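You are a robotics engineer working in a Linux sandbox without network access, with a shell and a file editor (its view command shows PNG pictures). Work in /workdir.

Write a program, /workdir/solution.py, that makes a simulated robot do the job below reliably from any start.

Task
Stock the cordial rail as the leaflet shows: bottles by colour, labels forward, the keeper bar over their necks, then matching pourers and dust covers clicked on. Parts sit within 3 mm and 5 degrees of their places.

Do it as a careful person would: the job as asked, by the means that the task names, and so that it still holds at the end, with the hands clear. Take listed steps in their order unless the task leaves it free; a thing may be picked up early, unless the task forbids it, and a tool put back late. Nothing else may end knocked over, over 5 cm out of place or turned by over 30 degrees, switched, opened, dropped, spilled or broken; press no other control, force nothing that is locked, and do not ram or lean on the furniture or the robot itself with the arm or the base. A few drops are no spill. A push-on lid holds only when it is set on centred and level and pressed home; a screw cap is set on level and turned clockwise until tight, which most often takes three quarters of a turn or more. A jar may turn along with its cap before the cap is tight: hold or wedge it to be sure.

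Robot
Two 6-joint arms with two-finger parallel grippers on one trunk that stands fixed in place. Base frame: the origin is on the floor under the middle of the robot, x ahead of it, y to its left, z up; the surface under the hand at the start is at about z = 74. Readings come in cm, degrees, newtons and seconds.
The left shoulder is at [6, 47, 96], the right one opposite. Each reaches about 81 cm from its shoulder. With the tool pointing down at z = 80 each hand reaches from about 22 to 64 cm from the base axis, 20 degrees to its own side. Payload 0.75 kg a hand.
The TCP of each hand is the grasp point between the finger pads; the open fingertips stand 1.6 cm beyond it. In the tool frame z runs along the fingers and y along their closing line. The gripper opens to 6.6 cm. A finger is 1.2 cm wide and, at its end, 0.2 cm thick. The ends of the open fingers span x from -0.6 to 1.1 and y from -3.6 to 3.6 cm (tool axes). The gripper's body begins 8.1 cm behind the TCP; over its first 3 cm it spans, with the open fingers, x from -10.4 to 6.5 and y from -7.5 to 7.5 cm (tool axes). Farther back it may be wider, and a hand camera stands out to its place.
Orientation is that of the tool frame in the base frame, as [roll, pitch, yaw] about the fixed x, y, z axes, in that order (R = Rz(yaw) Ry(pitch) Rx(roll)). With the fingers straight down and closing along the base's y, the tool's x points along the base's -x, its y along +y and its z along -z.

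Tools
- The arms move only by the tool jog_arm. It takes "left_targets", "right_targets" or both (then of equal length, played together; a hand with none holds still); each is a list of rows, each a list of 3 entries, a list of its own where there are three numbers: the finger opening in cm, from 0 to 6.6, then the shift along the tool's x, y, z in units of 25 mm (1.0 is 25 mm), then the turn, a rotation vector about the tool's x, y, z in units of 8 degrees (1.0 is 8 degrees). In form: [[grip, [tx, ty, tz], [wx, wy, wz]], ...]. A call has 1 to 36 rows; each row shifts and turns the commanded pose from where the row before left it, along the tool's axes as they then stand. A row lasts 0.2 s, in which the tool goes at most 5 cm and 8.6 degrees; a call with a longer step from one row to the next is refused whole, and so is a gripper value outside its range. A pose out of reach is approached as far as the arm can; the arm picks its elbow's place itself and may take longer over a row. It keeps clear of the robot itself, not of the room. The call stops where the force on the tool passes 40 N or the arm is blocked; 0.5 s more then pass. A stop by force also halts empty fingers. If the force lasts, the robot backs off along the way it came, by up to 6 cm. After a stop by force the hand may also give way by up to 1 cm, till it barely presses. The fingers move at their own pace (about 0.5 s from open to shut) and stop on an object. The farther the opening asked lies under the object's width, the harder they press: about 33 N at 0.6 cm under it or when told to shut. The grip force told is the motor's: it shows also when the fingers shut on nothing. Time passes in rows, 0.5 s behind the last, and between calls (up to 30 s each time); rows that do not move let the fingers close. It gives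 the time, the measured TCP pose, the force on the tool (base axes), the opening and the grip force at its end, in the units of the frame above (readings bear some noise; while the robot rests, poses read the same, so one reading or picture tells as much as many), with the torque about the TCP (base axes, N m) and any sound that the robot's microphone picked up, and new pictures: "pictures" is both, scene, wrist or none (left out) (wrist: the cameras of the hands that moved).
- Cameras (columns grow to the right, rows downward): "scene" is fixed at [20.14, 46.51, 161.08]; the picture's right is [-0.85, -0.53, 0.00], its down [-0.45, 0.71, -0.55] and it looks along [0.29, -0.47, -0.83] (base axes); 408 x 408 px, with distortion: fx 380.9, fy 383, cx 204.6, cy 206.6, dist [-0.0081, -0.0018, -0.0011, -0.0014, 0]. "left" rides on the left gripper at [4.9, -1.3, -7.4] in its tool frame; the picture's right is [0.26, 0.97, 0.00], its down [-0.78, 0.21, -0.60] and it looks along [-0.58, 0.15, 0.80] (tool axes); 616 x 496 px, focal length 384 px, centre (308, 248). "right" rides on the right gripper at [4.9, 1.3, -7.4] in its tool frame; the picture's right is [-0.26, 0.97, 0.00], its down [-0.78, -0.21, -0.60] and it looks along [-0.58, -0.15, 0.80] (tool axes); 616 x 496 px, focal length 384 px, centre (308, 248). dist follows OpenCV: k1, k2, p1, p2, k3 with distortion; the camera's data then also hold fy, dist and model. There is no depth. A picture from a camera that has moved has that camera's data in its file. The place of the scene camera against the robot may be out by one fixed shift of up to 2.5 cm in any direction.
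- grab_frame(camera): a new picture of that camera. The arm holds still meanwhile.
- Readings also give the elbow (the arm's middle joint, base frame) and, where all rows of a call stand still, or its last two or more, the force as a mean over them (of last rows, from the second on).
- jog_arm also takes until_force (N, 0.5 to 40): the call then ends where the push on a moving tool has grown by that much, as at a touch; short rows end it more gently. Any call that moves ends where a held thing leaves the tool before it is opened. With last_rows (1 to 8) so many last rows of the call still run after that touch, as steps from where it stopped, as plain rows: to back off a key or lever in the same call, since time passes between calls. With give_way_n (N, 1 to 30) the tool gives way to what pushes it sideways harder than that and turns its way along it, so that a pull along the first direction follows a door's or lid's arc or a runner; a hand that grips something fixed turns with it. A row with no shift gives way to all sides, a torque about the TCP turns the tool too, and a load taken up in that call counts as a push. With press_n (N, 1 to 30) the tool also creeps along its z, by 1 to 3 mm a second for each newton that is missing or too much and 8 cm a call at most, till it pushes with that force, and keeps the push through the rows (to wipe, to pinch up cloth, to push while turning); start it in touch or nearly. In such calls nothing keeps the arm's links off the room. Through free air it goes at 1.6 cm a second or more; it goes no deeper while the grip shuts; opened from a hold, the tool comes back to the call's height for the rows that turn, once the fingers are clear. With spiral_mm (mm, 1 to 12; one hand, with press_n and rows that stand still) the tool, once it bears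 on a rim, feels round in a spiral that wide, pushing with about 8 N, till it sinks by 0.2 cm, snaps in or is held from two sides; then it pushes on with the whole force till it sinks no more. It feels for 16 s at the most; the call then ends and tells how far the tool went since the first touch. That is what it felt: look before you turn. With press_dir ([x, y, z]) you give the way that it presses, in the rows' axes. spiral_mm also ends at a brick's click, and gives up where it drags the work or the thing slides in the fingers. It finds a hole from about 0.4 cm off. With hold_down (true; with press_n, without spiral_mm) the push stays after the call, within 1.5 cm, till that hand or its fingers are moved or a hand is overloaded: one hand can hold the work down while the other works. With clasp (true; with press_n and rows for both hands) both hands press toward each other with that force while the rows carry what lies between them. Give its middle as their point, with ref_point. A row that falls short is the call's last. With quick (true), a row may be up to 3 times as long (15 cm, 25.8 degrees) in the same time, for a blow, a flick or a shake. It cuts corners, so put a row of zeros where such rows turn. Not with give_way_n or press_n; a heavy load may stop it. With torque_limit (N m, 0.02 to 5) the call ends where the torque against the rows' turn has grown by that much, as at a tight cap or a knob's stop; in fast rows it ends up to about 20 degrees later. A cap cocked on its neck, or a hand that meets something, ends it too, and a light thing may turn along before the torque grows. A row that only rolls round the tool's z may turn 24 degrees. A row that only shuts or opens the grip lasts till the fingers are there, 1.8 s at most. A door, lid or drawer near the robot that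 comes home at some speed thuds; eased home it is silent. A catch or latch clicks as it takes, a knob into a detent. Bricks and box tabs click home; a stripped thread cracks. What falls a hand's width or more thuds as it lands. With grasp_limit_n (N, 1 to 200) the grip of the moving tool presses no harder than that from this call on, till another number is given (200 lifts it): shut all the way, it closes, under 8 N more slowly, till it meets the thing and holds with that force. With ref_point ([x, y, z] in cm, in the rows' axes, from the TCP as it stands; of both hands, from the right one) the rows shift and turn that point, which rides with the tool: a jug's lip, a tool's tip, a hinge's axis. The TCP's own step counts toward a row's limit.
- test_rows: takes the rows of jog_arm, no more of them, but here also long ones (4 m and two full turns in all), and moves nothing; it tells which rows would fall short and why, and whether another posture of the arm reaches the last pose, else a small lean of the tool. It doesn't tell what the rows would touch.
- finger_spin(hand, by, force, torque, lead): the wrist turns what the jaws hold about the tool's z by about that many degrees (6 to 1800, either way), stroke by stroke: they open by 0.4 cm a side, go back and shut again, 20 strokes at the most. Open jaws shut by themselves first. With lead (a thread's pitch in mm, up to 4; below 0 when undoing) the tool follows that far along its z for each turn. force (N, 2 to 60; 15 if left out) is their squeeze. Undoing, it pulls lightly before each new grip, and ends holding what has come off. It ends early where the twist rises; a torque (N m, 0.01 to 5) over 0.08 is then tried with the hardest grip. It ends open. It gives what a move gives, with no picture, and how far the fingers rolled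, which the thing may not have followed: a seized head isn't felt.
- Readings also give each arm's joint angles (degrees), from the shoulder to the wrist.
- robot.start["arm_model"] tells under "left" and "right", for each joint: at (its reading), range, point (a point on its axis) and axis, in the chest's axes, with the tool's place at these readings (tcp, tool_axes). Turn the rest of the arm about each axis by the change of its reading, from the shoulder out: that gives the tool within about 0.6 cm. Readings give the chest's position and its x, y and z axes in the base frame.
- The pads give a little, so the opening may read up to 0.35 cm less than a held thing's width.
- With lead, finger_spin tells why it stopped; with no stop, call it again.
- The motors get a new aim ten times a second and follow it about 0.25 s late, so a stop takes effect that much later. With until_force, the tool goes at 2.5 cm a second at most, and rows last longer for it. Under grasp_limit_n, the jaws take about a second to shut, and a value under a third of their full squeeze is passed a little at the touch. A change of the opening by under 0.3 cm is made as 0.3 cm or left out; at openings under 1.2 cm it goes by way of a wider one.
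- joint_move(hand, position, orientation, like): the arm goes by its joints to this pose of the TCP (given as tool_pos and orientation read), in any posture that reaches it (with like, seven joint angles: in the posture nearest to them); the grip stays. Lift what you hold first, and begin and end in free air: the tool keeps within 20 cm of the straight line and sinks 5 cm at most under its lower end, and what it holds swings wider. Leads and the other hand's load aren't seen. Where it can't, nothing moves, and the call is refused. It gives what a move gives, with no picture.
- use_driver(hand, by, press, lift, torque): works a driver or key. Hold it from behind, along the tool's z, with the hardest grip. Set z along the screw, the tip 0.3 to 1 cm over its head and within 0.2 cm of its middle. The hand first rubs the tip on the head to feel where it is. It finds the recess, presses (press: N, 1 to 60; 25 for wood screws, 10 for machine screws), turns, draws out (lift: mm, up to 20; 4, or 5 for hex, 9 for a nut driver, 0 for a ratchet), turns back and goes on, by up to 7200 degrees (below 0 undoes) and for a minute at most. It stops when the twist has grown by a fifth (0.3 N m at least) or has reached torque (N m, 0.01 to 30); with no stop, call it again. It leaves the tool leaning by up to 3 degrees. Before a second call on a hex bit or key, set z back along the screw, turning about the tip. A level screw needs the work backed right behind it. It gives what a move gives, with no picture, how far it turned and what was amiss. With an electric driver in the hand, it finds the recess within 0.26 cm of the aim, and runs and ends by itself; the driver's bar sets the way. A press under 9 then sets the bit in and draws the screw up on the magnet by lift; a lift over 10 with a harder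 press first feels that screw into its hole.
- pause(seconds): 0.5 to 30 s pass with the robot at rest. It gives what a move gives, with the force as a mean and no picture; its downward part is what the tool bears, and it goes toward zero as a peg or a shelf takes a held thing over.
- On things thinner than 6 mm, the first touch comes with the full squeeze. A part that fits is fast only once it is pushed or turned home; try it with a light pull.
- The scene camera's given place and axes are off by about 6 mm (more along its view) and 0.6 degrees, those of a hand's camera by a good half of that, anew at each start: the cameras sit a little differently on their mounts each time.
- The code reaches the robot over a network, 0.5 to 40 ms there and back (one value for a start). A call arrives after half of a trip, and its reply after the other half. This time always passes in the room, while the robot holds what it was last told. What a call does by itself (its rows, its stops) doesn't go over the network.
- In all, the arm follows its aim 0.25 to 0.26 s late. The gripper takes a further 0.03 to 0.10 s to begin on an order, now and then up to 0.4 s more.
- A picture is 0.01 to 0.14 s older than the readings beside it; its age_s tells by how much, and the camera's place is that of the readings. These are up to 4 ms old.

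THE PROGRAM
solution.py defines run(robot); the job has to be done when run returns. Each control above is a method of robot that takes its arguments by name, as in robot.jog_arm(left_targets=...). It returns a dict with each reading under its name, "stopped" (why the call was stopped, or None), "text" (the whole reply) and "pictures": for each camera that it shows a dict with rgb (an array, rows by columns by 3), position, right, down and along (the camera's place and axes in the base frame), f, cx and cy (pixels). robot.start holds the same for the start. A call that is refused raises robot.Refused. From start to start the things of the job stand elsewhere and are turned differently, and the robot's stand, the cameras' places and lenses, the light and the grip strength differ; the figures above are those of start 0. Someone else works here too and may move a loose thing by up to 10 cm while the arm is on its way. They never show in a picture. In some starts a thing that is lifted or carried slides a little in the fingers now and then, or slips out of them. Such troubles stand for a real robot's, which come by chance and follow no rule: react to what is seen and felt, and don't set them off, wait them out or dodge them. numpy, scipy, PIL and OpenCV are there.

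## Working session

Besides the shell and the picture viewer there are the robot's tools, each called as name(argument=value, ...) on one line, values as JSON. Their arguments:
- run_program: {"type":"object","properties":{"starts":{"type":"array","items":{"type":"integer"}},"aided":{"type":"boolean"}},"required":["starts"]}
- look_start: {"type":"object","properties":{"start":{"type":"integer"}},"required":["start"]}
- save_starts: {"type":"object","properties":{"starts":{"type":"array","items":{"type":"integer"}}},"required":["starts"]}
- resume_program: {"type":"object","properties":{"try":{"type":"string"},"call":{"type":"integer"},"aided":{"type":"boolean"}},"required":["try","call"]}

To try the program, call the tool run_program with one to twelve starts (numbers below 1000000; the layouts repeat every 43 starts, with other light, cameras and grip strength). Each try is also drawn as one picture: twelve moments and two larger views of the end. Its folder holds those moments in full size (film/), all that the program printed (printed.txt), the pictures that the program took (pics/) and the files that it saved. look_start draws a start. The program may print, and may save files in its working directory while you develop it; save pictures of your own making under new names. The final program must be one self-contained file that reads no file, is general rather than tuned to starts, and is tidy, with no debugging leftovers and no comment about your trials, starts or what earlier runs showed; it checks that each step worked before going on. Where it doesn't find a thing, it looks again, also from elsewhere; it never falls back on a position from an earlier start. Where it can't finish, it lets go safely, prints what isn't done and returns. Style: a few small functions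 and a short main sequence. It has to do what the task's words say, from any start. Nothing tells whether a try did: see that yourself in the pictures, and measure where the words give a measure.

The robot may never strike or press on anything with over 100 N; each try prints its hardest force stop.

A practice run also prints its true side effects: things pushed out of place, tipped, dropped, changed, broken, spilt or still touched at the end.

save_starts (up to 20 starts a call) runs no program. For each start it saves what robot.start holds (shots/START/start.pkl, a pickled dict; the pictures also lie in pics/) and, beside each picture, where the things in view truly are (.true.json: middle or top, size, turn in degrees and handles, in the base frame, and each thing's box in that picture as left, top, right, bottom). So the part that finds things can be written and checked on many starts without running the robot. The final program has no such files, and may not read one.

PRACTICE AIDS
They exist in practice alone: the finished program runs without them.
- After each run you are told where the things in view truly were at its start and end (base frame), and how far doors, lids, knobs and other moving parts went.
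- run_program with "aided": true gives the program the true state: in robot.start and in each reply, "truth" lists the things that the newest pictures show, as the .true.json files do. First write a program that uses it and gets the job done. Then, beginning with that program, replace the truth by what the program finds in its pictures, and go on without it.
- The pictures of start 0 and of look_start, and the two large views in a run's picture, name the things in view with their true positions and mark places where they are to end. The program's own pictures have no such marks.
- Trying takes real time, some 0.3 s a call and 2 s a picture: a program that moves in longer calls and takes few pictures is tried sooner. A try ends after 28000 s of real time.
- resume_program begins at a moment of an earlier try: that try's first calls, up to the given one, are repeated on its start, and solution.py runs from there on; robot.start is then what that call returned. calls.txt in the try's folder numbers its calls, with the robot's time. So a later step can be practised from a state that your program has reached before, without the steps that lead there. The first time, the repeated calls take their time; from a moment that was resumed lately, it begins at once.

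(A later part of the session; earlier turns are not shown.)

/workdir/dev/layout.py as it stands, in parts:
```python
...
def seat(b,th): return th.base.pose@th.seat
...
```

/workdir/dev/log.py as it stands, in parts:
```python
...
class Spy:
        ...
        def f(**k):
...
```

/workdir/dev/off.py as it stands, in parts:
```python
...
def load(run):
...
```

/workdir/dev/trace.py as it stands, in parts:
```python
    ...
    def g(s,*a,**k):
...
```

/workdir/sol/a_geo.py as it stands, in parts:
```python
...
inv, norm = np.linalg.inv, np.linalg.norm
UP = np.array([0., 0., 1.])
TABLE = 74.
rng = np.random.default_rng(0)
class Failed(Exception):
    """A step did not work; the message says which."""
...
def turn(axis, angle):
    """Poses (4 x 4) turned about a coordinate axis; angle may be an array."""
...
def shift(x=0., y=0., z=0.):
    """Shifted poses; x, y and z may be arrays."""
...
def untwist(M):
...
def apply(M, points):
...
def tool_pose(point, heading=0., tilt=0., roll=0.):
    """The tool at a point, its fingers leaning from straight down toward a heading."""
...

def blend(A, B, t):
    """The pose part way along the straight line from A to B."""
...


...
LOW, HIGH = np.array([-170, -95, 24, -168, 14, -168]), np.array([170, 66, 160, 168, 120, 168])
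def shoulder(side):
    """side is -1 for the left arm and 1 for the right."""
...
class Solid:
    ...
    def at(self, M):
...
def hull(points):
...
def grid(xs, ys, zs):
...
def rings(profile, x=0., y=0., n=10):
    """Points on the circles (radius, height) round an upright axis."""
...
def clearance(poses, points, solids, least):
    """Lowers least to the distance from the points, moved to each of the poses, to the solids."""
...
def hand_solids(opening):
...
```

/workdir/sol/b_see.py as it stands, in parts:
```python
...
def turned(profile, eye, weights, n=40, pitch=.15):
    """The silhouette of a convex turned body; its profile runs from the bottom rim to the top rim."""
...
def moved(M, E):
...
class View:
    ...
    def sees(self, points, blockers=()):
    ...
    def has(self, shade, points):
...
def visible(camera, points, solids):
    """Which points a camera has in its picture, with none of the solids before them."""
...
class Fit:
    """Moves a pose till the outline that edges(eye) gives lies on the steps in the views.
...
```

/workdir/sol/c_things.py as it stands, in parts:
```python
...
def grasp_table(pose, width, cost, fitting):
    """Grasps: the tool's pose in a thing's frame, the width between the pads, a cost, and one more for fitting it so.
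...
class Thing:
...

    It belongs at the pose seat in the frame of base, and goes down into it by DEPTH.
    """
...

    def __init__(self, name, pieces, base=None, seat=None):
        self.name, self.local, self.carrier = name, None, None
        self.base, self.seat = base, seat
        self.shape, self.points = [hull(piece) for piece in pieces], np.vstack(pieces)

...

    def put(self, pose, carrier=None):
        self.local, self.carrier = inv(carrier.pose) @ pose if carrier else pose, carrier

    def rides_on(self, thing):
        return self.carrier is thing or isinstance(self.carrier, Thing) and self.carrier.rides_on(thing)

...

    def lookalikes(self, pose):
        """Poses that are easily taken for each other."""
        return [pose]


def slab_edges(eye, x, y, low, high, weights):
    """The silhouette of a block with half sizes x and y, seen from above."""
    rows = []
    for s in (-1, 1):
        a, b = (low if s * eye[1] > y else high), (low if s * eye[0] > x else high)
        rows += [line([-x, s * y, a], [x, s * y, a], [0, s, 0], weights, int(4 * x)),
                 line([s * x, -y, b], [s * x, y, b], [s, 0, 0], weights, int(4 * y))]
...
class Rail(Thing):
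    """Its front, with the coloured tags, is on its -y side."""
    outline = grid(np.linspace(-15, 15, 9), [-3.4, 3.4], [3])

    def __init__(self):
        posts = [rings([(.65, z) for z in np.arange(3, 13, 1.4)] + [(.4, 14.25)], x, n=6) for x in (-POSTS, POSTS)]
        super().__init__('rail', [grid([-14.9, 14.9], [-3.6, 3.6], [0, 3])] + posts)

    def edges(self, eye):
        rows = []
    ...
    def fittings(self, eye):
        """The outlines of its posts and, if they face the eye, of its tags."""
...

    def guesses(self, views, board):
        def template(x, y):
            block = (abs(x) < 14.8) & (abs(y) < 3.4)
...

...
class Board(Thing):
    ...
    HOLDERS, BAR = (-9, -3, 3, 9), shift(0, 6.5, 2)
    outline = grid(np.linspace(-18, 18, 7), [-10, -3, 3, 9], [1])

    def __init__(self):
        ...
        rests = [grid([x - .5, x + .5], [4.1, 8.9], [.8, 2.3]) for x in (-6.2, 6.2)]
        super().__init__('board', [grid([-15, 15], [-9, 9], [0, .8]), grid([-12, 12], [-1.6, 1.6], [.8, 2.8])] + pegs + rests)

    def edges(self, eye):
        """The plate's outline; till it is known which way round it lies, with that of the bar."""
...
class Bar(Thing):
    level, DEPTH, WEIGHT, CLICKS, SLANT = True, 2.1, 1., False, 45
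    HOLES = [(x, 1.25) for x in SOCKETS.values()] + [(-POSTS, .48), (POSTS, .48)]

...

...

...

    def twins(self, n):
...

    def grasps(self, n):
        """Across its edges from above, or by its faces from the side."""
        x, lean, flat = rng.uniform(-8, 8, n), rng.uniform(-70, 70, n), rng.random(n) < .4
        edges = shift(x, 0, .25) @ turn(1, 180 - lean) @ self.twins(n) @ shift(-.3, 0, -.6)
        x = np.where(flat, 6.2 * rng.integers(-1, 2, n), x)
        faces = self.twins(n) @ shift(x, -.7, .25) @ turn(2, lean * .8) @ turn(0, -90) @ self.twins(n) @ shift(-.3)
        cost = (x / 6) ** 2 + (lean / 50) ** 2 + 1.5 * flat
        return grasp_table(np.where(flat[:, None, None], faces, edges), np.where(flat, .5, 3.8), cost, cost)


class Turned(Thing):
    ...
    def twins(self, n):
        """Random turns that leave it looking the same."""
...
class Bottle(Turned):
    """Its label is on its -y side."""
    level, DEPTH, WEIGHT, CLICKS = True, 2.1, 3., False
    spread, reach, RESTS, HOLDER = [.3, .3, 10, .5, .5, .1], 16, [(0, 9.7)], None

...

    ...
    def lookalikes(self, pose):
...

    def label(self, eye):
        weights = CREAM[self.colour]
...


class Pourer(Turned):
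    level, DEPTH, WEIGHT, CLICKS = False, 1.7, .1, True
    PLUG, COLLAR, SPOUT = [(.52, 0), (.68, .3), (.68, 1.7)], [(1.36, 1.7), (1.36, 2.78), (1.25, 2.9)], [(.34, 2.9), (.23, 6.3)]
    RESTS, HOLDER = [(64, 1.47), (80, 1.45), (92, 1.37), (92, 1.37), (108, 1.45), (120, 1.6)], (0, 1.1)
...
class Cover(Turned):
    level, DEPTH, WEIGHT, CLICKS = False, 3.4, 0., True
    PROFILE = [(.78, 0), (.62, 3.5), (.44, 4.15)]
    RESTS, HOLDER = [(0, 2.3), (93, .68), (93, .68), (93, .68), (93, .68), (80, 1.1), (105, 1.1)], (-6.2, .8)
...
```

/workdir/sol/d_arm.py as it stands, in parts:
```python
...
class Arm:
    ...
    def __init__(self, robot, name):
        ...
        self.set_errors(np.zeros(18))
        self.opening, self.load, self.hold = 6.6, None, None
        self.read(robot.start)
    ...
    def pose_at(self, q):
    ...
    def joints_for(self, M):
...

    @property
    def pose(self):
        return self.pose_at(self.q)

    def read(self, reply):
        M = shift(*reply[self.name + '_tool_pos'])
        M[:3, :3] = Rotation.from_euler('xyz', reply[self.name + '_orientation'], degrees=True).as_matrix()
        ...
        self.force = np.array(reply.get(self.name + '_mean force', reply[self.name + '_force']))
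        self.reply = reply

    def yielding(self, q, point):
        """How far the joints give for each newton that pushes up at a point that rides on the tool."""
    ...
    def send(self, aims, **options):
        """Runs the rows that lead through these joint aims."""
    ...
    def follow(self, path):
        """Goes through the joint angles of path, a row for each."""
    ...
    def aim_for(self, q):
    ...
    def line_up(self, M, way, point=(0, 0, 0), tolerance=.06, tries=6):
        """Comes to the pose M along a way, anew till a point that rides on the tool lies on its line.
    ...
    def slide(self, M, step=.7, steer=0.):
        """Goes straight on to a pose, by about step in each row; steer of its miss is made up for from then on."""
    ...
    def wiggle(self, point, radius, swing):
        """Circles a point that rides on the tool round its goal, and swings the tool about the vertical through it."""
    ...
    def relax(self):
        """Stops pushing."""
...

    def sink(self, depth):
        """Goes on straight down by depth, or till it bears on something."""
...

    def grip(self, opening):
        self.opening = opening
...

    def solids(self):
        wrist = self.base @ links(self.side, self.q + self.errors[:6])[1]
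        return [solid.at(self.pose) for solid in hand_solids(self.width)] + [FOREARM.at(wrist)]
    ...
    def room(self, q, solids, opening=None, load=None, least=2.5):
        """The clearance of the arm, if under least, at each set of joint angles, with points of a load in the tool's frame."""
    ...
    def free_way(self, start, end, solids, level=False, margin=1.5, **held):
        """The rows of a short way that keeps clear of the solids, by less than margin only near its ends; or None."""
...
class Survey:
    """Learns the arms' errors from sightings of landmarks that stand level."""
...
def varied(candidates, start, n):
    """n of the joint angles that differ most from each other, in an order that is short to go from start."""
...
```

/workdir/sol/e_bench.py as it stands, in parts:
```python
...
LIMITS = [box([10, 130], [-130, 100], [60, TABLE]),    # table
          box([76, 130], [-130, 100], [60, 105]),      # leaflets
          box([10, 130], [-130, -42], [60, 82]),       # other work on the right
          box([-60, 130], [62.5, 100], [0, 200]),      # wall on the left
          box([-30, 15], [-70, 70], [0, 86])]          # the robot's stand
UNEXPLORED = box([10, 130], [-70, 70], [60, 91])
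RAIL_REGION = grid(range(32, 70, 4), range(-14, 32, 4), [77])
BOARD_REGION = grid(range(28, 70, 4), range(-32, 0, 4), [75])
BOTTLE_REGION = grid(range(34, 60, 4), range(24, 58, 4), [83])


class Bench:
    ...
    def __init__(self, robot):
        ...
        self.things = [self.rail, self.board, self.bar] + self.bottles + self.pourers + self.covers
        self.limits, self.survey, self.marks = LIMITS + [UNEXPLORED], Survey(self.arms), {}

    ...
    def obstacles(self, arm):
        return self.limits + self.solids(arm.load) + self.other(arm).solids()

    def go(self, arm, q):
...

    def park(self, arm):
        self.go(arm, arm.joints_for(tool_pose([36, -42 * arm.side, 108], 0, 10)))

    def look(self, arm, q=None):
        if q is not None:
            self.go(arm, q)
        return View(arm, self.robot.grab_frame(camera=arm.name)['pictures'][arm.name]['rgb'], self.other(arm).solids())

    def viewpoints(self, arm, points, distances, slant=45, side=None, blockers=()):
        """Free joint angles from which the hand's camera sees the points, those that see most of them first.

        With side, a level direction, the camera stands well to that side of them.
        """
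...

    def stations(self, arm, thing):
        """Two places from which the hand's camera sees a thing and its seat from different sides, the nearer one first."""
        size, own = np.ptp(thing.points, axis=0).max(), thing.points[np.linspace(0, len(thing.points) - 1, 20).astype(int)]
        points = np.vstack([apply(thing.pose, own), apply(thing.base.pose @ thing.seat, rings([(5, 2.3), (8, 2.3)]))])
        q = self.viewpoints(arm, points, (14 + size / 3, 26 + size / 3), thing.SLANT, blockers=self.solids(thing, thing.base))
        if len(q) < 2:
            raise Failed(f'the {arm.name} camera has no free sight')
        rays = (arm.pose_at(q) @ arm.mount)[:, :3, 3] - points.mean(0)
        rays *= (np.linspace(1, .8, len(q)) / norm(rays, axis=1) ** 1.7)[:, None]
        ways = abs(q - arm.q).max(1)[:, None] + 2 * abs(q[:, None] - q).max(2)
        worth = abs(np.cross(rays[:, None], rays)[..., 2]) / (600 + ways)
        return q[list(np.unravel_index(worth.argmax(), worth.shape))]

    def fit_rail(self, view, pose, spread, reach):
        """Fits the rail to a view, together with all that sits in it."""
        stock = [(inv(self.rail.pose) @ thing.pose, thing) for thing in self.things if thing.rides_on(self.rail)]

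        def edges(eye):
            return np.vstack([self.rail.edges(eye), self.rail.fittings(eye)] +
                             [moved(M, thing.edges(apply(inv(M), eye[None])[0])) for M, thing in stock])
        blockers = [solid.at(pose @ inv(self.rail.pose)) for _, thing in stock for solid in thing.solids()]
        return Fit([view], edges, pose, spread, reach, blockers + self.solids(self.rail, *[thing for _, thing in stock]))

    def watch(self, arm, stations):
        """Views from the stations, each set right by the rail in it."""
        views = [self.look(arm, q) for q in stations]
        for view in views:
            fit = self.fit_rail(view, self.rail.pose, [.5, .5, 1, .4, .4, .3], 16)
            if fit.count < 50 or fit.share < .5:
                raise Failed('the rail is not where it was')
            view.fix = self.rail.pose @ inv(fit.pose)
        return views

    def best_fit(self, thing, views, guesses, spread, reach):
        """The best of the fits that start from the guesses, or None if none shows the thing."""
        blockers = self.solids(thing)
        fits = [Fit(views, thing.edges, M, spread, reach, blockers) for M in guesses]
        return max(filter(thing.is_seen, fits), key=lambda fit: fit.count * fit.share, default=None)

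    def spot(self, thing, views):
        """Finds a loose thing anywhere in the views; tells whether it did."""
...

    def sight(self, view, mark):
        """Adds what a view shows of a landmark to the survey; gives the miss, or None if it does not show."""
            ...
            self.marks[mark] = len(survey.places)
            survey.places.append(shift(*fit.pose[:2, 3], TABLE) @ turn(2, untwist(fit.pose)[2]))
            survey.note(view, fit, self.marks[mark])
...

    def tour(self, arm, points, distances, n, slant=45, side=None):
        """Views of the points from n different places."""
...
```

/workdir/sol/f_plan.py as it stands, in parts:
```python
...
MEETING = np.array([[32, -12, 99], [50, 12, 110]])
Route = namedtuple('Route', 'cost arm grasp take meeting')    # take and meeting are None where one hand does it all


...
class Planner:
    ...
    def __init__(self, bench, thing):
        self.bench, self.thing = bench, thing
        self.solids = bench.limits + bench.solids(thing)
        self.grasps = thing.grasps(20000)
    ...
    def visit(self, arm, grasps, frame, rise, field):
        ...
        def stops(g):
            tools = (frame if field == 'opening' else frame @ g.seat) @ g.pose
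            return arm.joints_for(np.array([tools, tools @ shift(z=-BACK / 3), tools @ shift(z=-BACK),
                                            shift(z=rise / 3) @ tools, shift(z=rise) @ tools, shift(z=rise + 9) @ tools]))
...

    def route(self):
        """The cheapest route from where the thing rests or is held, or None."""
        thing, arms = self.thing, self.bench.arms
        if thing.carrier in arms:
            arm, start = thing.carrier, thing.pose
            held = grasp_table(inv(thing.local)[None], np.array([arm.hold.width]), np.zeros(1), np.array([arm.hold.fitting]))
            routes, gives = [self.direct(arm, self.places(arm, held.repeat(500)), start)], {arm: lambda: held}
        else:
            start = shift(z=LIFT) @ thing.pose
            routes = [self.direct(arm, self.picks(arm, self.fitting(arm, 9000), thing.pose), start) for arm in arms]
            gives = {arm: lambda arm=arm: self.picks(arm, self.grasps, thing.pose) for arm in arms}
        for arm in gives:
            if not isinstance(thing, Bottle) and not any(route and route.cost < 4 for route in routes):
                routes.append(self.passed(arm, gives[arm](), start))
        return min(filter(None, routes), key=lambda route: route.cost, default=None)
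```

```bash
cd /workdir && cp -r sol sol_bak1 && python3 - <<'EOF'
def sub(path,old,new,cnt=1):
    s=open(path).read();assert old in s,(path,old[:60]);open(path,'w').write(s.replace(old,new,cnt))
def between(path,a,b,new):
    s=open(path).read();i=s.index(a);j=s.index(b,i) if b else len(s);open(path,'w').write(s[:i]+new+s[j:])
C,D,E,F='sol/c_things.py','sol/d_arm.py','sol/e_bench.py','sol/f_plan.py'
# things
between(C,"    It belongs at the pose seat","    @property\n    def pose",'''    It belongs at the pose seat in the frame of base. It goes down into it by DEPTH, and is in once it is under HOME.
    """
    level, spread, reach, SLANT, TALL = True, [.2, .2, 3, .5, .5, .05], 22, 68, False

    def __init__(self, name, pieces, base=None, seat=None):
        self.name, self.local, self.carrier = name, None, None
        self.base, self.seat = base, seat
        self.shape, self.points = [hull(piece) for piece in pieces], np.vstack(pieces)
        self.size = np.ptp(self.points, axis=0).max()
        self.outline = self.points[np.linspace(0, len(self.points) - 1, 20).astype(int)]

''')
sub(C,'''    def rides_on(self, thing):''','''    @property
    def miss(self):
        """How far it is turned and shifted from its seat."""
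        return untwist(inv(self.base.pose @ self.seat) @ self.pose)

    def rides_on(self, thing):''')
sub(C,'''    def lookalikes(self, pose):
        """Poses that are easily taken for each other."""
        return [pose]
''','''    def lookalikes(self, pose):
        """Poses that are easily taken for each other."""
        return [pose]

    def has_colour(self, pose, views, blockers):
        return True

    def marks(self):
        """Groups of points, one of which has to be seen to tell how it is turned."""
        return []
''')
sub(C,'''    outline = grid(np.linspace(-15, 15, 9), [-3.4, 3.4], [3])

''','''    TALL = True

''')
sub(C,'''[0, 3])] + posts)
''','''[0, 3])] + posts)
        self.outline = grid(np.linspace(-15, 15, 9), [-3.4, 3.4], [3])
''')
sub(C,'''    outline = grid(np.linspace(-18, 18, 7), [-10, -3, 3, 9], [1])
''','')
sub(C,'''[.8, 2.8])] + pegs + rests)
''','''[.8, 2.8])] + pegs + rests)
        self.outline = grid(np.linspace(-18, 18, 7), [-10, -3, 3, 9], [1])
''')
sub(C,"    level, DEPTH, WEIGHT, CLICKS, SLANT = True, 2.1, 1., False, 45\n","    DEPTH, HOME, WEIGHT, CLICKS, SLANT = 2.1, -.15, 1., False, 45\n")
sub(C,"    level, DEPTH, WEIGHT, CLICKS = True, 2.1, 3., False\n","    DEPTH, HOME, WEIGHT, CLICKS, TALL = 2.1, .4, 3., False, True\n")
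sub(C,"    level, DEPTH, WEIGHT, CLICKS = False, 1.7, .1, True\n","    level, DEPTH, HOME, WEIGHT, CLICKS = False, 1.7, .7, .1, True\n")
sub(C,"    level, DEPTH, WEIGHT, CLICKS = False, 3.4, 0., True\n","    level, DEPTH, HOME, WEIGHT, CLICKS = False, 3.4, 1.2, 0., True\n")
sub(C,'''        x, lean, flat = rng.uniform(-8, 8, n), rng.uniform(-70, 70, n), rng.random(n) < .4
        edges = shift(x, 0, .25) @ turn(1, 180 - lean) @ self.twins(n) @ shift(-.3, 0, -.6)
''','''        x, lean, depth, flat = rng.uniform(-8, 8, n), rng.uniform(-70, 70, n), rng.choice([.6, .6, 1, 1.4], n), rng.random(n) < .4
        edges = shift(x, 0, .25) @ turn(1, 180 - lean) @ self.twins(n) @ shift(-.3, 0, -depth)
''')
sub(C,"cost = (x / 6) ** 2 + (lean / 50) ** 2 + 1.5 * flat","cost = (x / 6) ** 2 + (lean / 50) ** 2 + np.where(flat, 1.5, 5 * (depth - .6))")
sub(C,'''    def guesses(self, views, board):
        """Of many ways''','''    def has_colour(self, pose, views, blockers):
        points = apply(pose, self.painted)
        shown = np.concatenate([view.has(self.colour, points[view.sees(points, blockers)]) for view in views])
        return shown.sum() > max(.45 * len(shown), 3)

    def guesses(self, views, board):
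        """Of many ways''')
sub(C,'''    def label(self, eye):''','''    def marks(self):
        return [grid([2.5 * s], [-1.5, -1.1], [3.8, 5.2, 6.6]) for s in (-1, 1)]

    def label(self, eye):''')
# arm
sub(D,"self.opening, self.load, self.hold = 6.6, None, None","self.opening, self.load, self.hold, self.clicked = 6.6, None, None, False")
sub(D,"        self.reply = reply\n","        self.clicked |= any(key.startswith('heard') and ('snap' in key or 'click' in key) for key in reply)\n        self.reply = reply\n")
between(D,"    def sink(self","    def grip(self",'''    def sink(self, depth, step=.25):
        """Goes on straight down by depth, or till it bears on something; tells whether it went all the way."""
        free = self.force[2]
        for goal in shift(z=-np.linspace(0, depth, int(depth / step) + 2)[1:]) @ self.goal:
            self.slide(goal)
            if self.force[2] - free > 4.5 or self.lead > .9:
                return False
        return True

    def headroom(self, M, most):
        """How far, up to most, the tool can go straight up from a pose with ease."""
        q = self.joints_for(shift(z=np.arange(0, most + 1.5)) @ M)
        easy = ((q[1:] > LOW + 5) & (q[1:] < HIGH - 3) & (abs(np.diff(q, axis=0)) < 8)).all(1)
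        return min(easy.cumprod().sum(), most)

    def push(self, force, point):
        """Pushes straight down, on the line through its goal, with a point that rides on the tool."""
        q = self.reach(shift(z=self.lead) @ self.goal)
        self.trim += .8 * np.clip(q - self.q, -.6, .6)
        self.send([self.aim_for(q) - force * self.yielding(q, point)] * 2)

''')
# bench
sub(E,"BOTTLE_REGION = grid(range(34, 60, 4), range(24, 58, 4), [83])\n","BOTTLE_REGION = grid(range(34, 60, 4), range(24, 58, 4), [83])\nTILE, TILES = grid(range(-9, 10, 3), range(-9, 10, 3), [0]), grid([32, 48, 64], range(-32, 54, 17), [76])\n")
sub(E,"self.limits, self.survey, self.marks = LIMITS + [UNEXPLORED], Survey(self.arms), {}","self.survey, self.landmarks = Survey(self.arms), {}")
s=open(E).read().replace("self.marks","self.landmarks");open(E,'w').write(s)
sub(E,"        return self.limits + self.solids(arm.load) + self.other(arm).solids()\n","""        unexplored = [UNEXPLORED] * any(thing.TALL and thing.pose is None for thing in self.things)
        return LIMITS + self.solids(arm.load) + self.other(arm).solids() + unexplored
""")
sub(E,"""    def park(self, arm):
        self.go(arm, arm.joints_for(tool_pose([36, -42 * arm.side, 108], 0, 10)))
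""","""    def park(self, arm):
        home = tool_pose([36, -42 * arm.side, 108], 0, 10)
        if not arm.load and norm((home - arm.pose)[:3, 3]) > 4:
            self.go(arm, arm.joints_for(home))

    def looker(self, point):
        \"\"\"The free arm that is nearest to a point, with its fingers out of its camera's way and the other arm out of its own.\"\"\"
        arm = min(self.arms, key=lambda arm: (bool(arm.load), norm(point - shoulder(arm.side))))
        self.park(self.other(arm))
        arm.open_wide(self.obstacles(arm))
        return arm
""")
sub(D,"    def solids(self):\n        wrist","""    def open_wide(self, solids):
        if self.opening < 6.6 and self.room(self.q[None], solids, 6.6)[0] > 1:
            self.grip(6.6)

    def solids(self):
        wrist""")
between(E,"    def stations(self","    def sight(self",'''    def stations(self, arm, thing):
        """Places from which the hand's camera sees a thing, and the seat of a held one, from different sides."""
        points, blockers = apply(thing.pose, thing.outline), self.solids(thing, thing.base)
        if thing.carrier:
            points = np.vstack([points, apply(thing.base.pose @ thing.seat, rings([(5, 2.3), (8, 2.3)]))])
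        for distances in np.array([[14, 26], [22, 36], [32, 50]]) + thing.size / 3:
            q = self.viewpoints(arm, points, distances, thing.SLANT if thing.carrier else 50, blockers=blockers)
            if len(q) > 5:
                rays = (arm.pose_at(q) @ arm.mount)[:, :3, 3] - points.mean(0)
                rays *= (np.linspace(1, .8, len(q)) / norm(rays, axis=1) ** 1.7)[:, None]
                ways = abs(q - arm.q).max(1)[:, None] + 2 * abs(q[:, None] - q).max(2)
                worth = abs(np.cross(rays[:, None], rays)[..., 2]) / (600 + ways)
                pair = list(q[list(np.unravel_index(worth.argmax(), worth.shape))])
                return pair + self.mark_station(arm, thing, pair)
        raise Failed(f'the {arm.name} camera has no free sight')

    def shows_mark(self, arm, q, thing):
        """Whether the hand's camera sees from there how a thing is turned."""
        tool = arm.pose_at(q)
        solids = self.solids(thing.base) + self.other(arm).solids() + [f.at(tool) for f in hand_solids(arm.width)[:2]]
        eye = (inv(thing.pose) @ tool @ arm.mount)[:3, 3]
        return any(visible(tool @ arm.mount, apply(thing.pose, points), solids).mean() > .6 and
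                   (eye - points[0]) @ (points[0] * [1, 1, 0]) > norm(eye - points[0]) for points in thing.marks())

    def mark_station(self, arm, thing, stations):
        """One more station, if there is one, unless those show already how the thing is turned."""
        if not thing.marks() or any(self.shows_mark(arm, q, thing) for q in stations):
            return []
        front = -thing.pose[:3, 1]
        sides = [front + k * thing.pose[:3, 0] for k in (0, -2, 2)]
        q = np.vstack([self.viewpoints(arm, apply(thing.pose, thing.outline), (18, 34), 70, side / norm(side))[:40] for side in sides])
        q = [q for q in q if self.shows_mark(arm, q, thing)]
        return sorted(q, key=lambda q: abs(q - arm.q).max())[:1]

    def fit_rail(self, views, pose, spread, reach):
        """Fits the rail to the views, together with all that sits in it; None if they do not show it."""
        stock = [(inv(self.rail.pose) @ thing.pose, thing) for thing in self.things if thing.rides_on(self.rail)]

        def edges(eye):
            return np.vstack([self.rail.edges(eye), self.rail.fittings(eye)] +
                             [moved(M, thing.edges(apply(inv(M), eye[None])[0])) for M, thing in stock])
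        blockers = [solid.at(pose @ inv(self.rail.pose)) for _, thing in stock for solid in thing.solids()]
        fit = Fit(views, edges, pose, spread, reach, blockers + self.solids(self.rail, *[thing for _, thing in stock]))
        return fit if fit.count > 40 and fit.share > .45 else None

    def watch(self, arm, stations):
        """Views from the stations, each set right by the rail in it."""
        views = [self.look(arm, q) for q in stations]
        fits = [self.fit_rail([view], self.rail.pose, [.5, .5, 1, .4, .4, .3], 16) for view in views]
        if sum(map(bool, fits)) < 2:
            raise Failed('the rail is not where it was')
        for view, fit in zip(views, fits):
            view.fix = self.rail.pose @ inv(fit.pose) if fit else view.fix
        return [view for view, fit in zip(views, fits) if fit]

    def check_rail(self):
        """Looks from above whether the rail is still there, and finds it if not; tells whether it was there."""
        rail, old = self.rail, self.rail.pose
        arm = self.looker(old[:3, 3])
        for n in (1, 3, 4, 5):
            views = self.tour(arm, apply(old, rail.outline * [1, n, 1]), (30 + n, 40 + 2 * n), n, 30 + 5 * n, high=True)
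            fits = [self.fit_rail(views, M, rail.spread, 22) for M in [old] + (rail.guesses(views, self.board) if n > 1 else [])] if views else []
            fit = max(filter(None, fits), key=lambda fit: fit.count * fit.share, default=None)
            there = fit and abs(apply(fit.pose - old, rail.outline)).max() < .5
            if there or fit and n > 1:
                rail.put(old if there else levelled(fit.pose))
                return there
        raise Failed('the rail was not found')

    def best_fit(self, thing, views, guesses, spread, reach, frame=None, loose=False):
        """The best of the fits that start from the guesses, the first one if in doubt; None if none shows the thing.

        A loose thing has to show its colour, too, and to lie clear of the others.
        """
        blockers = self.solids(thing)
        fits = [Fit(views, thing.edges, M, spread, reach, blockers, frame) for M in guesses]
        for fit in sorted(filter(thing.is_seen, fits), key=lambda fit: -fit.count * fit.share * (1 + .1 * (fit is fits[0]))):
            if not loose or not thing.base or thing.has_colour(fit.pose, views, blockers) and \\
                    clearance(fit.pose[None], thing.points, self.solids(thing, thing.base, self.board), 1.)[0] > -.45:
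                return fit

    def refit(self, thing, views, spread, reach=11, frame=None, others=()):
        """Corrects a thing's pose by the views, with other guesses to start from; tells whether they show it."""
        fit = self.best_fit(thing, views, [thing.pose, *others], spread, reach, frame)
        if fit:
            thing.put(fit.pose, thing.carrier)
        return fit is not None

    def settle(self, thing, views, guesses):
        """Finds a loose thing near one of the guesses; tells whether it did."""
        fit = self.best_fit(thing, views, guesses, thing.spread, thing.reach, loose=True)
        if fit:
            thing.put(fit.pose)
            self.refit(thing, views, thing.spread, 7, others=thing.lookalikes(fit.pose)[1:])
        return fit is not None

    def spot(self, thing, views):
        """Finds a loose thing where it was, or anywhere in the views; tells whether it did."""
        return (thing.pose is not None and self.settle(thing, views, thing.lookalikes(thing.pose)) or
                self.settle(thing, views, thing.guesses(views, self.board)))

    def scan(self, views):
        """Brings up to date what is known of the loose things that are not found yet or should show in the views."""
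        for thing in self.things[1:]:
            if not thing.carrier and (thing.pose is None or sum(
                    view.sees(apply(thing.pose, thing.outline), self.solids(thing, self.board)).mean() > .6 for view in views) > 1):
                self.spot(thing, views)

    def inspect(self, thing):
        """Looks closely at a loose thing, and forgets its pose if it is not there."""
        arm = self.looker(thing.pose[:3, 3])
        views = [self.look(arm, q) for q in self.stations(arm, thing)]
        old, found = thing.pose, self.spot(thing, views)
        self.scan(views)
        if not found:
            self.park(arm)
            thing.put(None)
        return found and norm((thing.pose - old)[:3, 3]) < 2

    def locate(self, thing):
        """Makes sure where a loose thing is, searching the table for it if need be."""
        tiles = sorted(TILES, key=lambda tile: norm(tile - thing.last))
        for tile in tiles[:4] + tiles * 2:
            if any(thing.pose is not None and self.inspect(thing) for _ in range(2)):
                return
            self.scan(self.tour(self.looker(tile), tile + TILE, (26, 36), 3, high=True))
        raise Failed(f'the {thing.name} was not found')

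''')
between(E,"    def tour(self",None,'''    def tour(self, arm, points, distances, n, slant=45, high=False):
        """Views of the points from n different places; high ones are clear of all that may stand on the table."""
        q = self.viewpoints(arm, points, distances, slant)
        return [self.look(arm, q) for q in varied(q[arm.room(q, [UNEXPLORED] * high) > 0], arm.q, n)]

    def explore(self):
        """Learns the arms' errors and where the things are."""
        left, right = self.arms
        self.park(right)
        self.calibrate(left, self.rail, RAIL_REGION)
        self.park(left)
        views = self.calibrate(right, self.board, BOARD_REGION)
        for view in self.tour(right, apply(self.rail.pose, self.rail.outline), (24, 40), 2, 60):
            self.sight(view, self.rail)
        for thing in [self.bar] + self.pourers + self.covers:
            self.spot(thing, views)
        self.park(right)
        self.find_front(left)
        views = self.tour(left, BOTTLE_REGION, (28, 38), 3)
        for bottle in self.bottles:
            self.spot(bottle, views)
        for bottle in self.bottles:
            if bottle.pose is None:
                self.locate(bottle)
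''')
sub('sol/a_geo.py',"def blend(A",'''def levelled(M):
    """The pose on the table that lies under M."""
    return shift(*M[:2, 3], TABLE) @ turn(2, untwist(M)[2])


def blend(A''')
sub(E,"shift(*fit.pose[:2, 3], TABLE) @ turn(2, untwist(fit.pose)[2])","levelled(fit.pose)")
sub(C,"        self.name, self.local, self.carrier = name, None, None\n","        self.name, self.local, self.carrier = name, None, None\n        self.last = np.array([46, 38 if self.TALL else -22, TABLE])\n")
sub(C,"    def put(self, pose, carrier=None):\n","    def put(self, pose, carrier=None):\n        self.last = self.last if self.pose is None else self.pose[:3, 3]\n")
# planner
sub(F,"self.solids = bench.limits + bench.solids(thing)","self.solids = LIMITS + bench.solids(thing)")
sub(F,"Route = namedtuple('Route', 'cost arm grasp take meeting')    # take and meeting are None where one hand does it all",
"Route = namedtuple('Route', 'cost arm grasp take meeting')    # take and meeting are None where one hand does it all\nDETOUR = 30    # the cost of a route that only sets a thing down elsewhere")
sub(F,"""            tools = (frame if field == 'opening' else frame @ g.seat) @ g.pose
""","""            tools = (frame if field == 'opening' else shift(z=-.2 * self.thing.CLICKS) @ frame @ g.seat) @ g.pose
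""")
between(F,"    def route(self",None,'''    def route(self):
        """The cheapest route from where the thing rests or is held."""
        thing, arms = self.thing, self.bench.arms
        if thing.carrier in arms:
            arm, start = thing.carrier, thing.pose
            held = grasp_table(inv(thing.local)[None], np.array([arm.hold.width]), np.zeros(1), np.array([arm.hold.fitting]))
            routes, gives = [self.direct(arm, self.places(arm, held.repeat(500)), start)], {arm: lambda: held}
        else:
            start = shift(z=LIFT) @ thing.pose
            routes = [self.direct(arm, self.picks(arm, self.fitting(arm, 9000), thing.pose), start) for arm in arms]
            gives = {arm: lambda arm=arm: self.picks(arm, self.grasps, thing.pose) for arm in arms}
        for arm in gives:
            if not any(route and route.cost < 4 for route in routes):
                grasps = gives[arm]()
                routes += [Route(DETOUR + g.cost, arm, g, None, None) for g in grasps[:1]]
                routes += [] if thing.TALL else [self.passed(arm, grasps, start)]
        if not any(routes):
            raise Failed(f'no hand can take the {thing.name}')
        return min(filter(None, routes), key=lambda route: route.cost)
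''')
EOF
cat > sol/g_act.py <<'EOF'

# ----------------------------------------------------------------- handling

def grips(arm):
    """Whether the fingers stand as far apart as what they should hold."""
    return max(arm.hold.width - .5, .2) < arm.width < arm.hold.width + .35


def refit_load(bench, arm, views, spread, frame=None):
    """Corrects the pose of a held thing, which may have slid in the fingers; tells whether the views show it."""
    thing, pads = arm.load, arm.pose @ shift(.3, 0, .9)
    slid = [shift(z=-drop) @ pads @ turn(1, k * 100 / thing.size) @ inv(pads) @ thing.pose
            for drop in (0, .7) for k in (0, -1, 1, -2, 2)]
    return bench.refit(thing, views, spread, 16, frame, slid[1:] + list(thing.lookalikes(thing.pose)[1:]) * (len(views) > 1))


def check_hold(bench, arm):
    if not grips(arm):
        raise Failed(f'the {arm.load.name} is no longer held')
    if not arm.load.TALL:
        refit_load(bench, arm, [bench.look(arm)], [1.5, 5, 1.5, .3, .15, .3], arm.pose)


def rise(arm, height):
    start = arm.goal = arm.pose
    for z in [z for z in (.3, .7, 1.2, 2, LIFT) if z < height] + [height]:
        arm.slide(shift(z=z) @ start, .7 if z <= LIFT else 1.5, steer=.7)


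def withdraw(arm, opening):
    """Lets go, and backs off along the fingers."""
    arm.load = None
    arm.relax()
    arm.grip(opening)
    for back in (.7, 1.5, BACK - 2.2):
        arm.slide(arm.goal @ shift(z=-back), steer=.7)


def grasp(bench, arm, thing, g):
    """Comes to a thing under the hand's camera, and shuts the fingers on it."""
    arm.grip(g.opening)
    bench.go(arm, arm.joints_for(thing.pose @ g.pose @ shift(z=-BACK)))
    spread = [.3, .3, 1.5, .5, .5, .2] if thing.level and not thing.carrier else [3, 3, 4, .4, .4, .2]
    for back, tries in ((3, 2), (2.4, 5)):
        if not bench.refit(thing, [bench.look(arm)], spread, 16, shift(*thing.pose[:3, 3])):
            raise Failed(f'the {thing.name} is not where it was')
        tool = thing.pose @ g.pose
        arm.line_up(tool @ shift(z=-back), tool[:3, 2], tolerance=.08, tries=tries)
    arm.slide(tool)
    arm.hold = g
    if norm((tool - arm.pose)[:3, 3]) < .5:
        arm.grip(0)
    if not grips(arm):
        withdraw(arm, g.opening)
        raise Failed(f'the fingers missed the {thing.name}')
    thing.put(arm.pose @ shift(*(inv(arm.pose) @ tool)[:3, 3] * [1, 0, 1]) @ inv(g.pose), arm)
    arm.load = thing


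def pick(bench, arm, thing, g):
    bench.park(bench.other(arm))
    grasp(bench, arm, thing, g)
    rise(arm, max(LIFT, arm.headroom(arm.pose, 14.5 * thing.TALL)))
    check_hold(bench, arm)


def hand_over(bench, route):
    giver, taker, thing = route.arm, bench.other(route.arm), route.arm.load
    bench.park(taker)
    bench.go(giver, giver.joints_for(route.meeting @ inv(thing.local)))
    check_hold(bench, giver)
    grasp(bench, taker, thing, route.take)
    withdraw(giver, route.grasp.release)
    bench.park(giver)
    check_hold(bench, taker)


def put_down(bench, arm):
    """Sets the held thing on a free place of the table."""
    thing, n = arm.load, 6000
    poses = shift(*rng.uniform([28, -30], [56, 21], (n, 2)).T) @ turn(2, rng.uniform(0, 360, n))
    if not thing.level:
        poses = poses @ turn(1, rng.normal(90, 30, n)) @ turn(2, rng.uniform(0, 360, n))
    heights = apply(poses, thing.points)[..., 2]
    tools = shift(z=TABLE - heights.min(1)) @ poses @ inv(thing.local)
    low, high, back = (arm.joints_for(M) for M in (tools, shift(z=2) @ tools, tools @ shift(z=-BACK)))
    cost = strain(arm, np.array([low, high, back])).max(0) + np.ptp(heights, axis=1)
    cost += tightness(arm.room(low, LIMITS, arm.hold.width + 1.2)) + 6 - arm.room(high, bench.solids(thing), least=6.)
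    bench.park(bench.other(arm))
    for i in np.argsort(cost)[:min(20, np.isfinite(cost).sum())]:
        path = arm.free_way(arm.q, high[i], bench.obstacles(arm), thing.level, 1.2)
        if path is not None:
            arm.follow(path)
            arm.line_up(shift(z=1) @ tools[i], -UP, tries=2)
            arm.sink(1.3)
            thing.put(thing.pose)
            return withdraw(arm, max(arm.hold.width + 1.2, 1.3))
    raise Failed(f'there is no place to set the {thing.name} down')


def above(arm, g, height):
    """The tool's pose with its load at a height over where it goes in."""
    thing = arm.load
    return shift(z=thing.DEPTH + height) @ thing.base.pose @ g.seat @ inv(thing.local)


def carry(bench, arm, g):
    """Brings the held thing over its seat; a tall one comes down from above the rail's posts."""
    bench.park(bench.other(arm))
    extra = arm.headroom(above(arm, g, HOVER), 11 * arm.load.TALL)
    bench.go(arm, arm.joints_for(above(arm, g, HOVER + extra)))
    if not any(thing.rides_on(bench.rail) for thing in bench.things) and not bench.check_rail():
        raise Failed('the rail has been moved')
    if extra:
        arm.line_up(above(arm, g, HOVER + extra - 1), -UP, tries=1)
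        if not arm.sink(extra - 1, 1.):
            raise Failed(f'something is in the way of the {arm.load.name}')


def aim(bench, arm, g):
    """Lines the held thing up just over its seat, under the other hand's camera; gives that camera's stations."""
    thing, watcher = arm.load, bench.looker(arm.pose[:3, 3])
    arm.line_up(above(arm, g, 1), -UP, thing.local[:3, 3], tries=1)
    stations = bench.stations(watcher, thing)
    for _ in range(3):
        views, stations = bench.watch(watcher, stations), stations[::-1]
        before = arm.goal @ thing.local
        if not refit_load(bench, arm, views, [3, 3, 8, .5, .5, .4] if thing.TALL else [3, 3, 1, .4, .4, .4]):
            raise Failed(f'the {thing.name} is not seen in the hand')
        if norm((above(arm, g, .4) - arm.goal)[:3, 3]) > 2 or norm(untwist(inv(arm.goal) @ above(arm, g, .4))[:3]) > 14:
            raise Failed(f'the {thing.name} has slid in the fingers')
        change = untwist(inv(before) @ arm.goal @ thing.local)
        arm.line_up(above(arm, g, .4), -UP, thing.local[:3, 3])
        if norm(change[:3]) < 3.5 and norm(change[3:5]) < .4:
            break
    return stations


def insert(arm):
    """Lowers the held thing into its seat, feeling round where it bears on a rim."""
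    thing = arm.load
    arm.sink(thing.DEPTH + (.2 if thing.CLICKS else 1.2))
    lead = np.clip(arm.lead, .35, .7)
    for radius in (.15, .2, .3, .4):
        if thing.miss[5] > thing.HOME:
            radius = radius if thing.miss[5] > .6 else .15
            arm.wiggle(thing.local[:3, 3], radius, 60 * radius / 15 * isinstance(thing, Bar))
            while arm.lead < lead - .12 and thing.miss[5] > -.5:
                arm.slide(shift(z=arm.lead - lead) @ arm.goal)
    if thing.miss[5] > max(thing.HOME + .3, .8):
        raise Failed(f'the {thing.name} did not go in')


def press(arm):
    """Pushes harder and harder till the held thing clicks."""
    for force in range(6, 33, 3):
        if not arm.clicked:
            arm.push(force, arm.load.local[:3, 3])
    if not arm.clicked:
        raise Failed(f'the {arm.load.name} did not click')


def check_seat(bench, thing, stations):
    """Looks whether a thing that was let go sits right; if not, it counts as loose again."""
    watcher = bench.looker(shoulder(stations[0].side))
    seen = bench.refit(thing, bench.watch(watcher, stations[1]), thing.SEATED, 11)
    if seen and (abs(thing.miss) < thing.TOLERANCE).all():
        return thing.put(thing.pose if thing.TALL else thing.base.pose @ thing.seat, thing.base)
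    thing.put(thing.pose)
    raise Failed(f'the {thing.name} does not sit right')
EOF
grep -n "stations\|SEATED" sol/g_act.py | head
```

```text
121:    """Lines the held thing up just over its seat, under the other hand's camera; gives that camera's stations."""
124:    stations = bench.stations(watcher, thing)
126:        views, stations = bench.watch(watcher, stations), stations[::-1]
136:    return stations
163:def check_seat(bench, thing, stations):
165:    watcher = bench.looker(shoulder(stations[0].side))
166:    seen = bench.refit(thing, bench.watch(watcher, stations[1]), thing.SEATED, 11)
```

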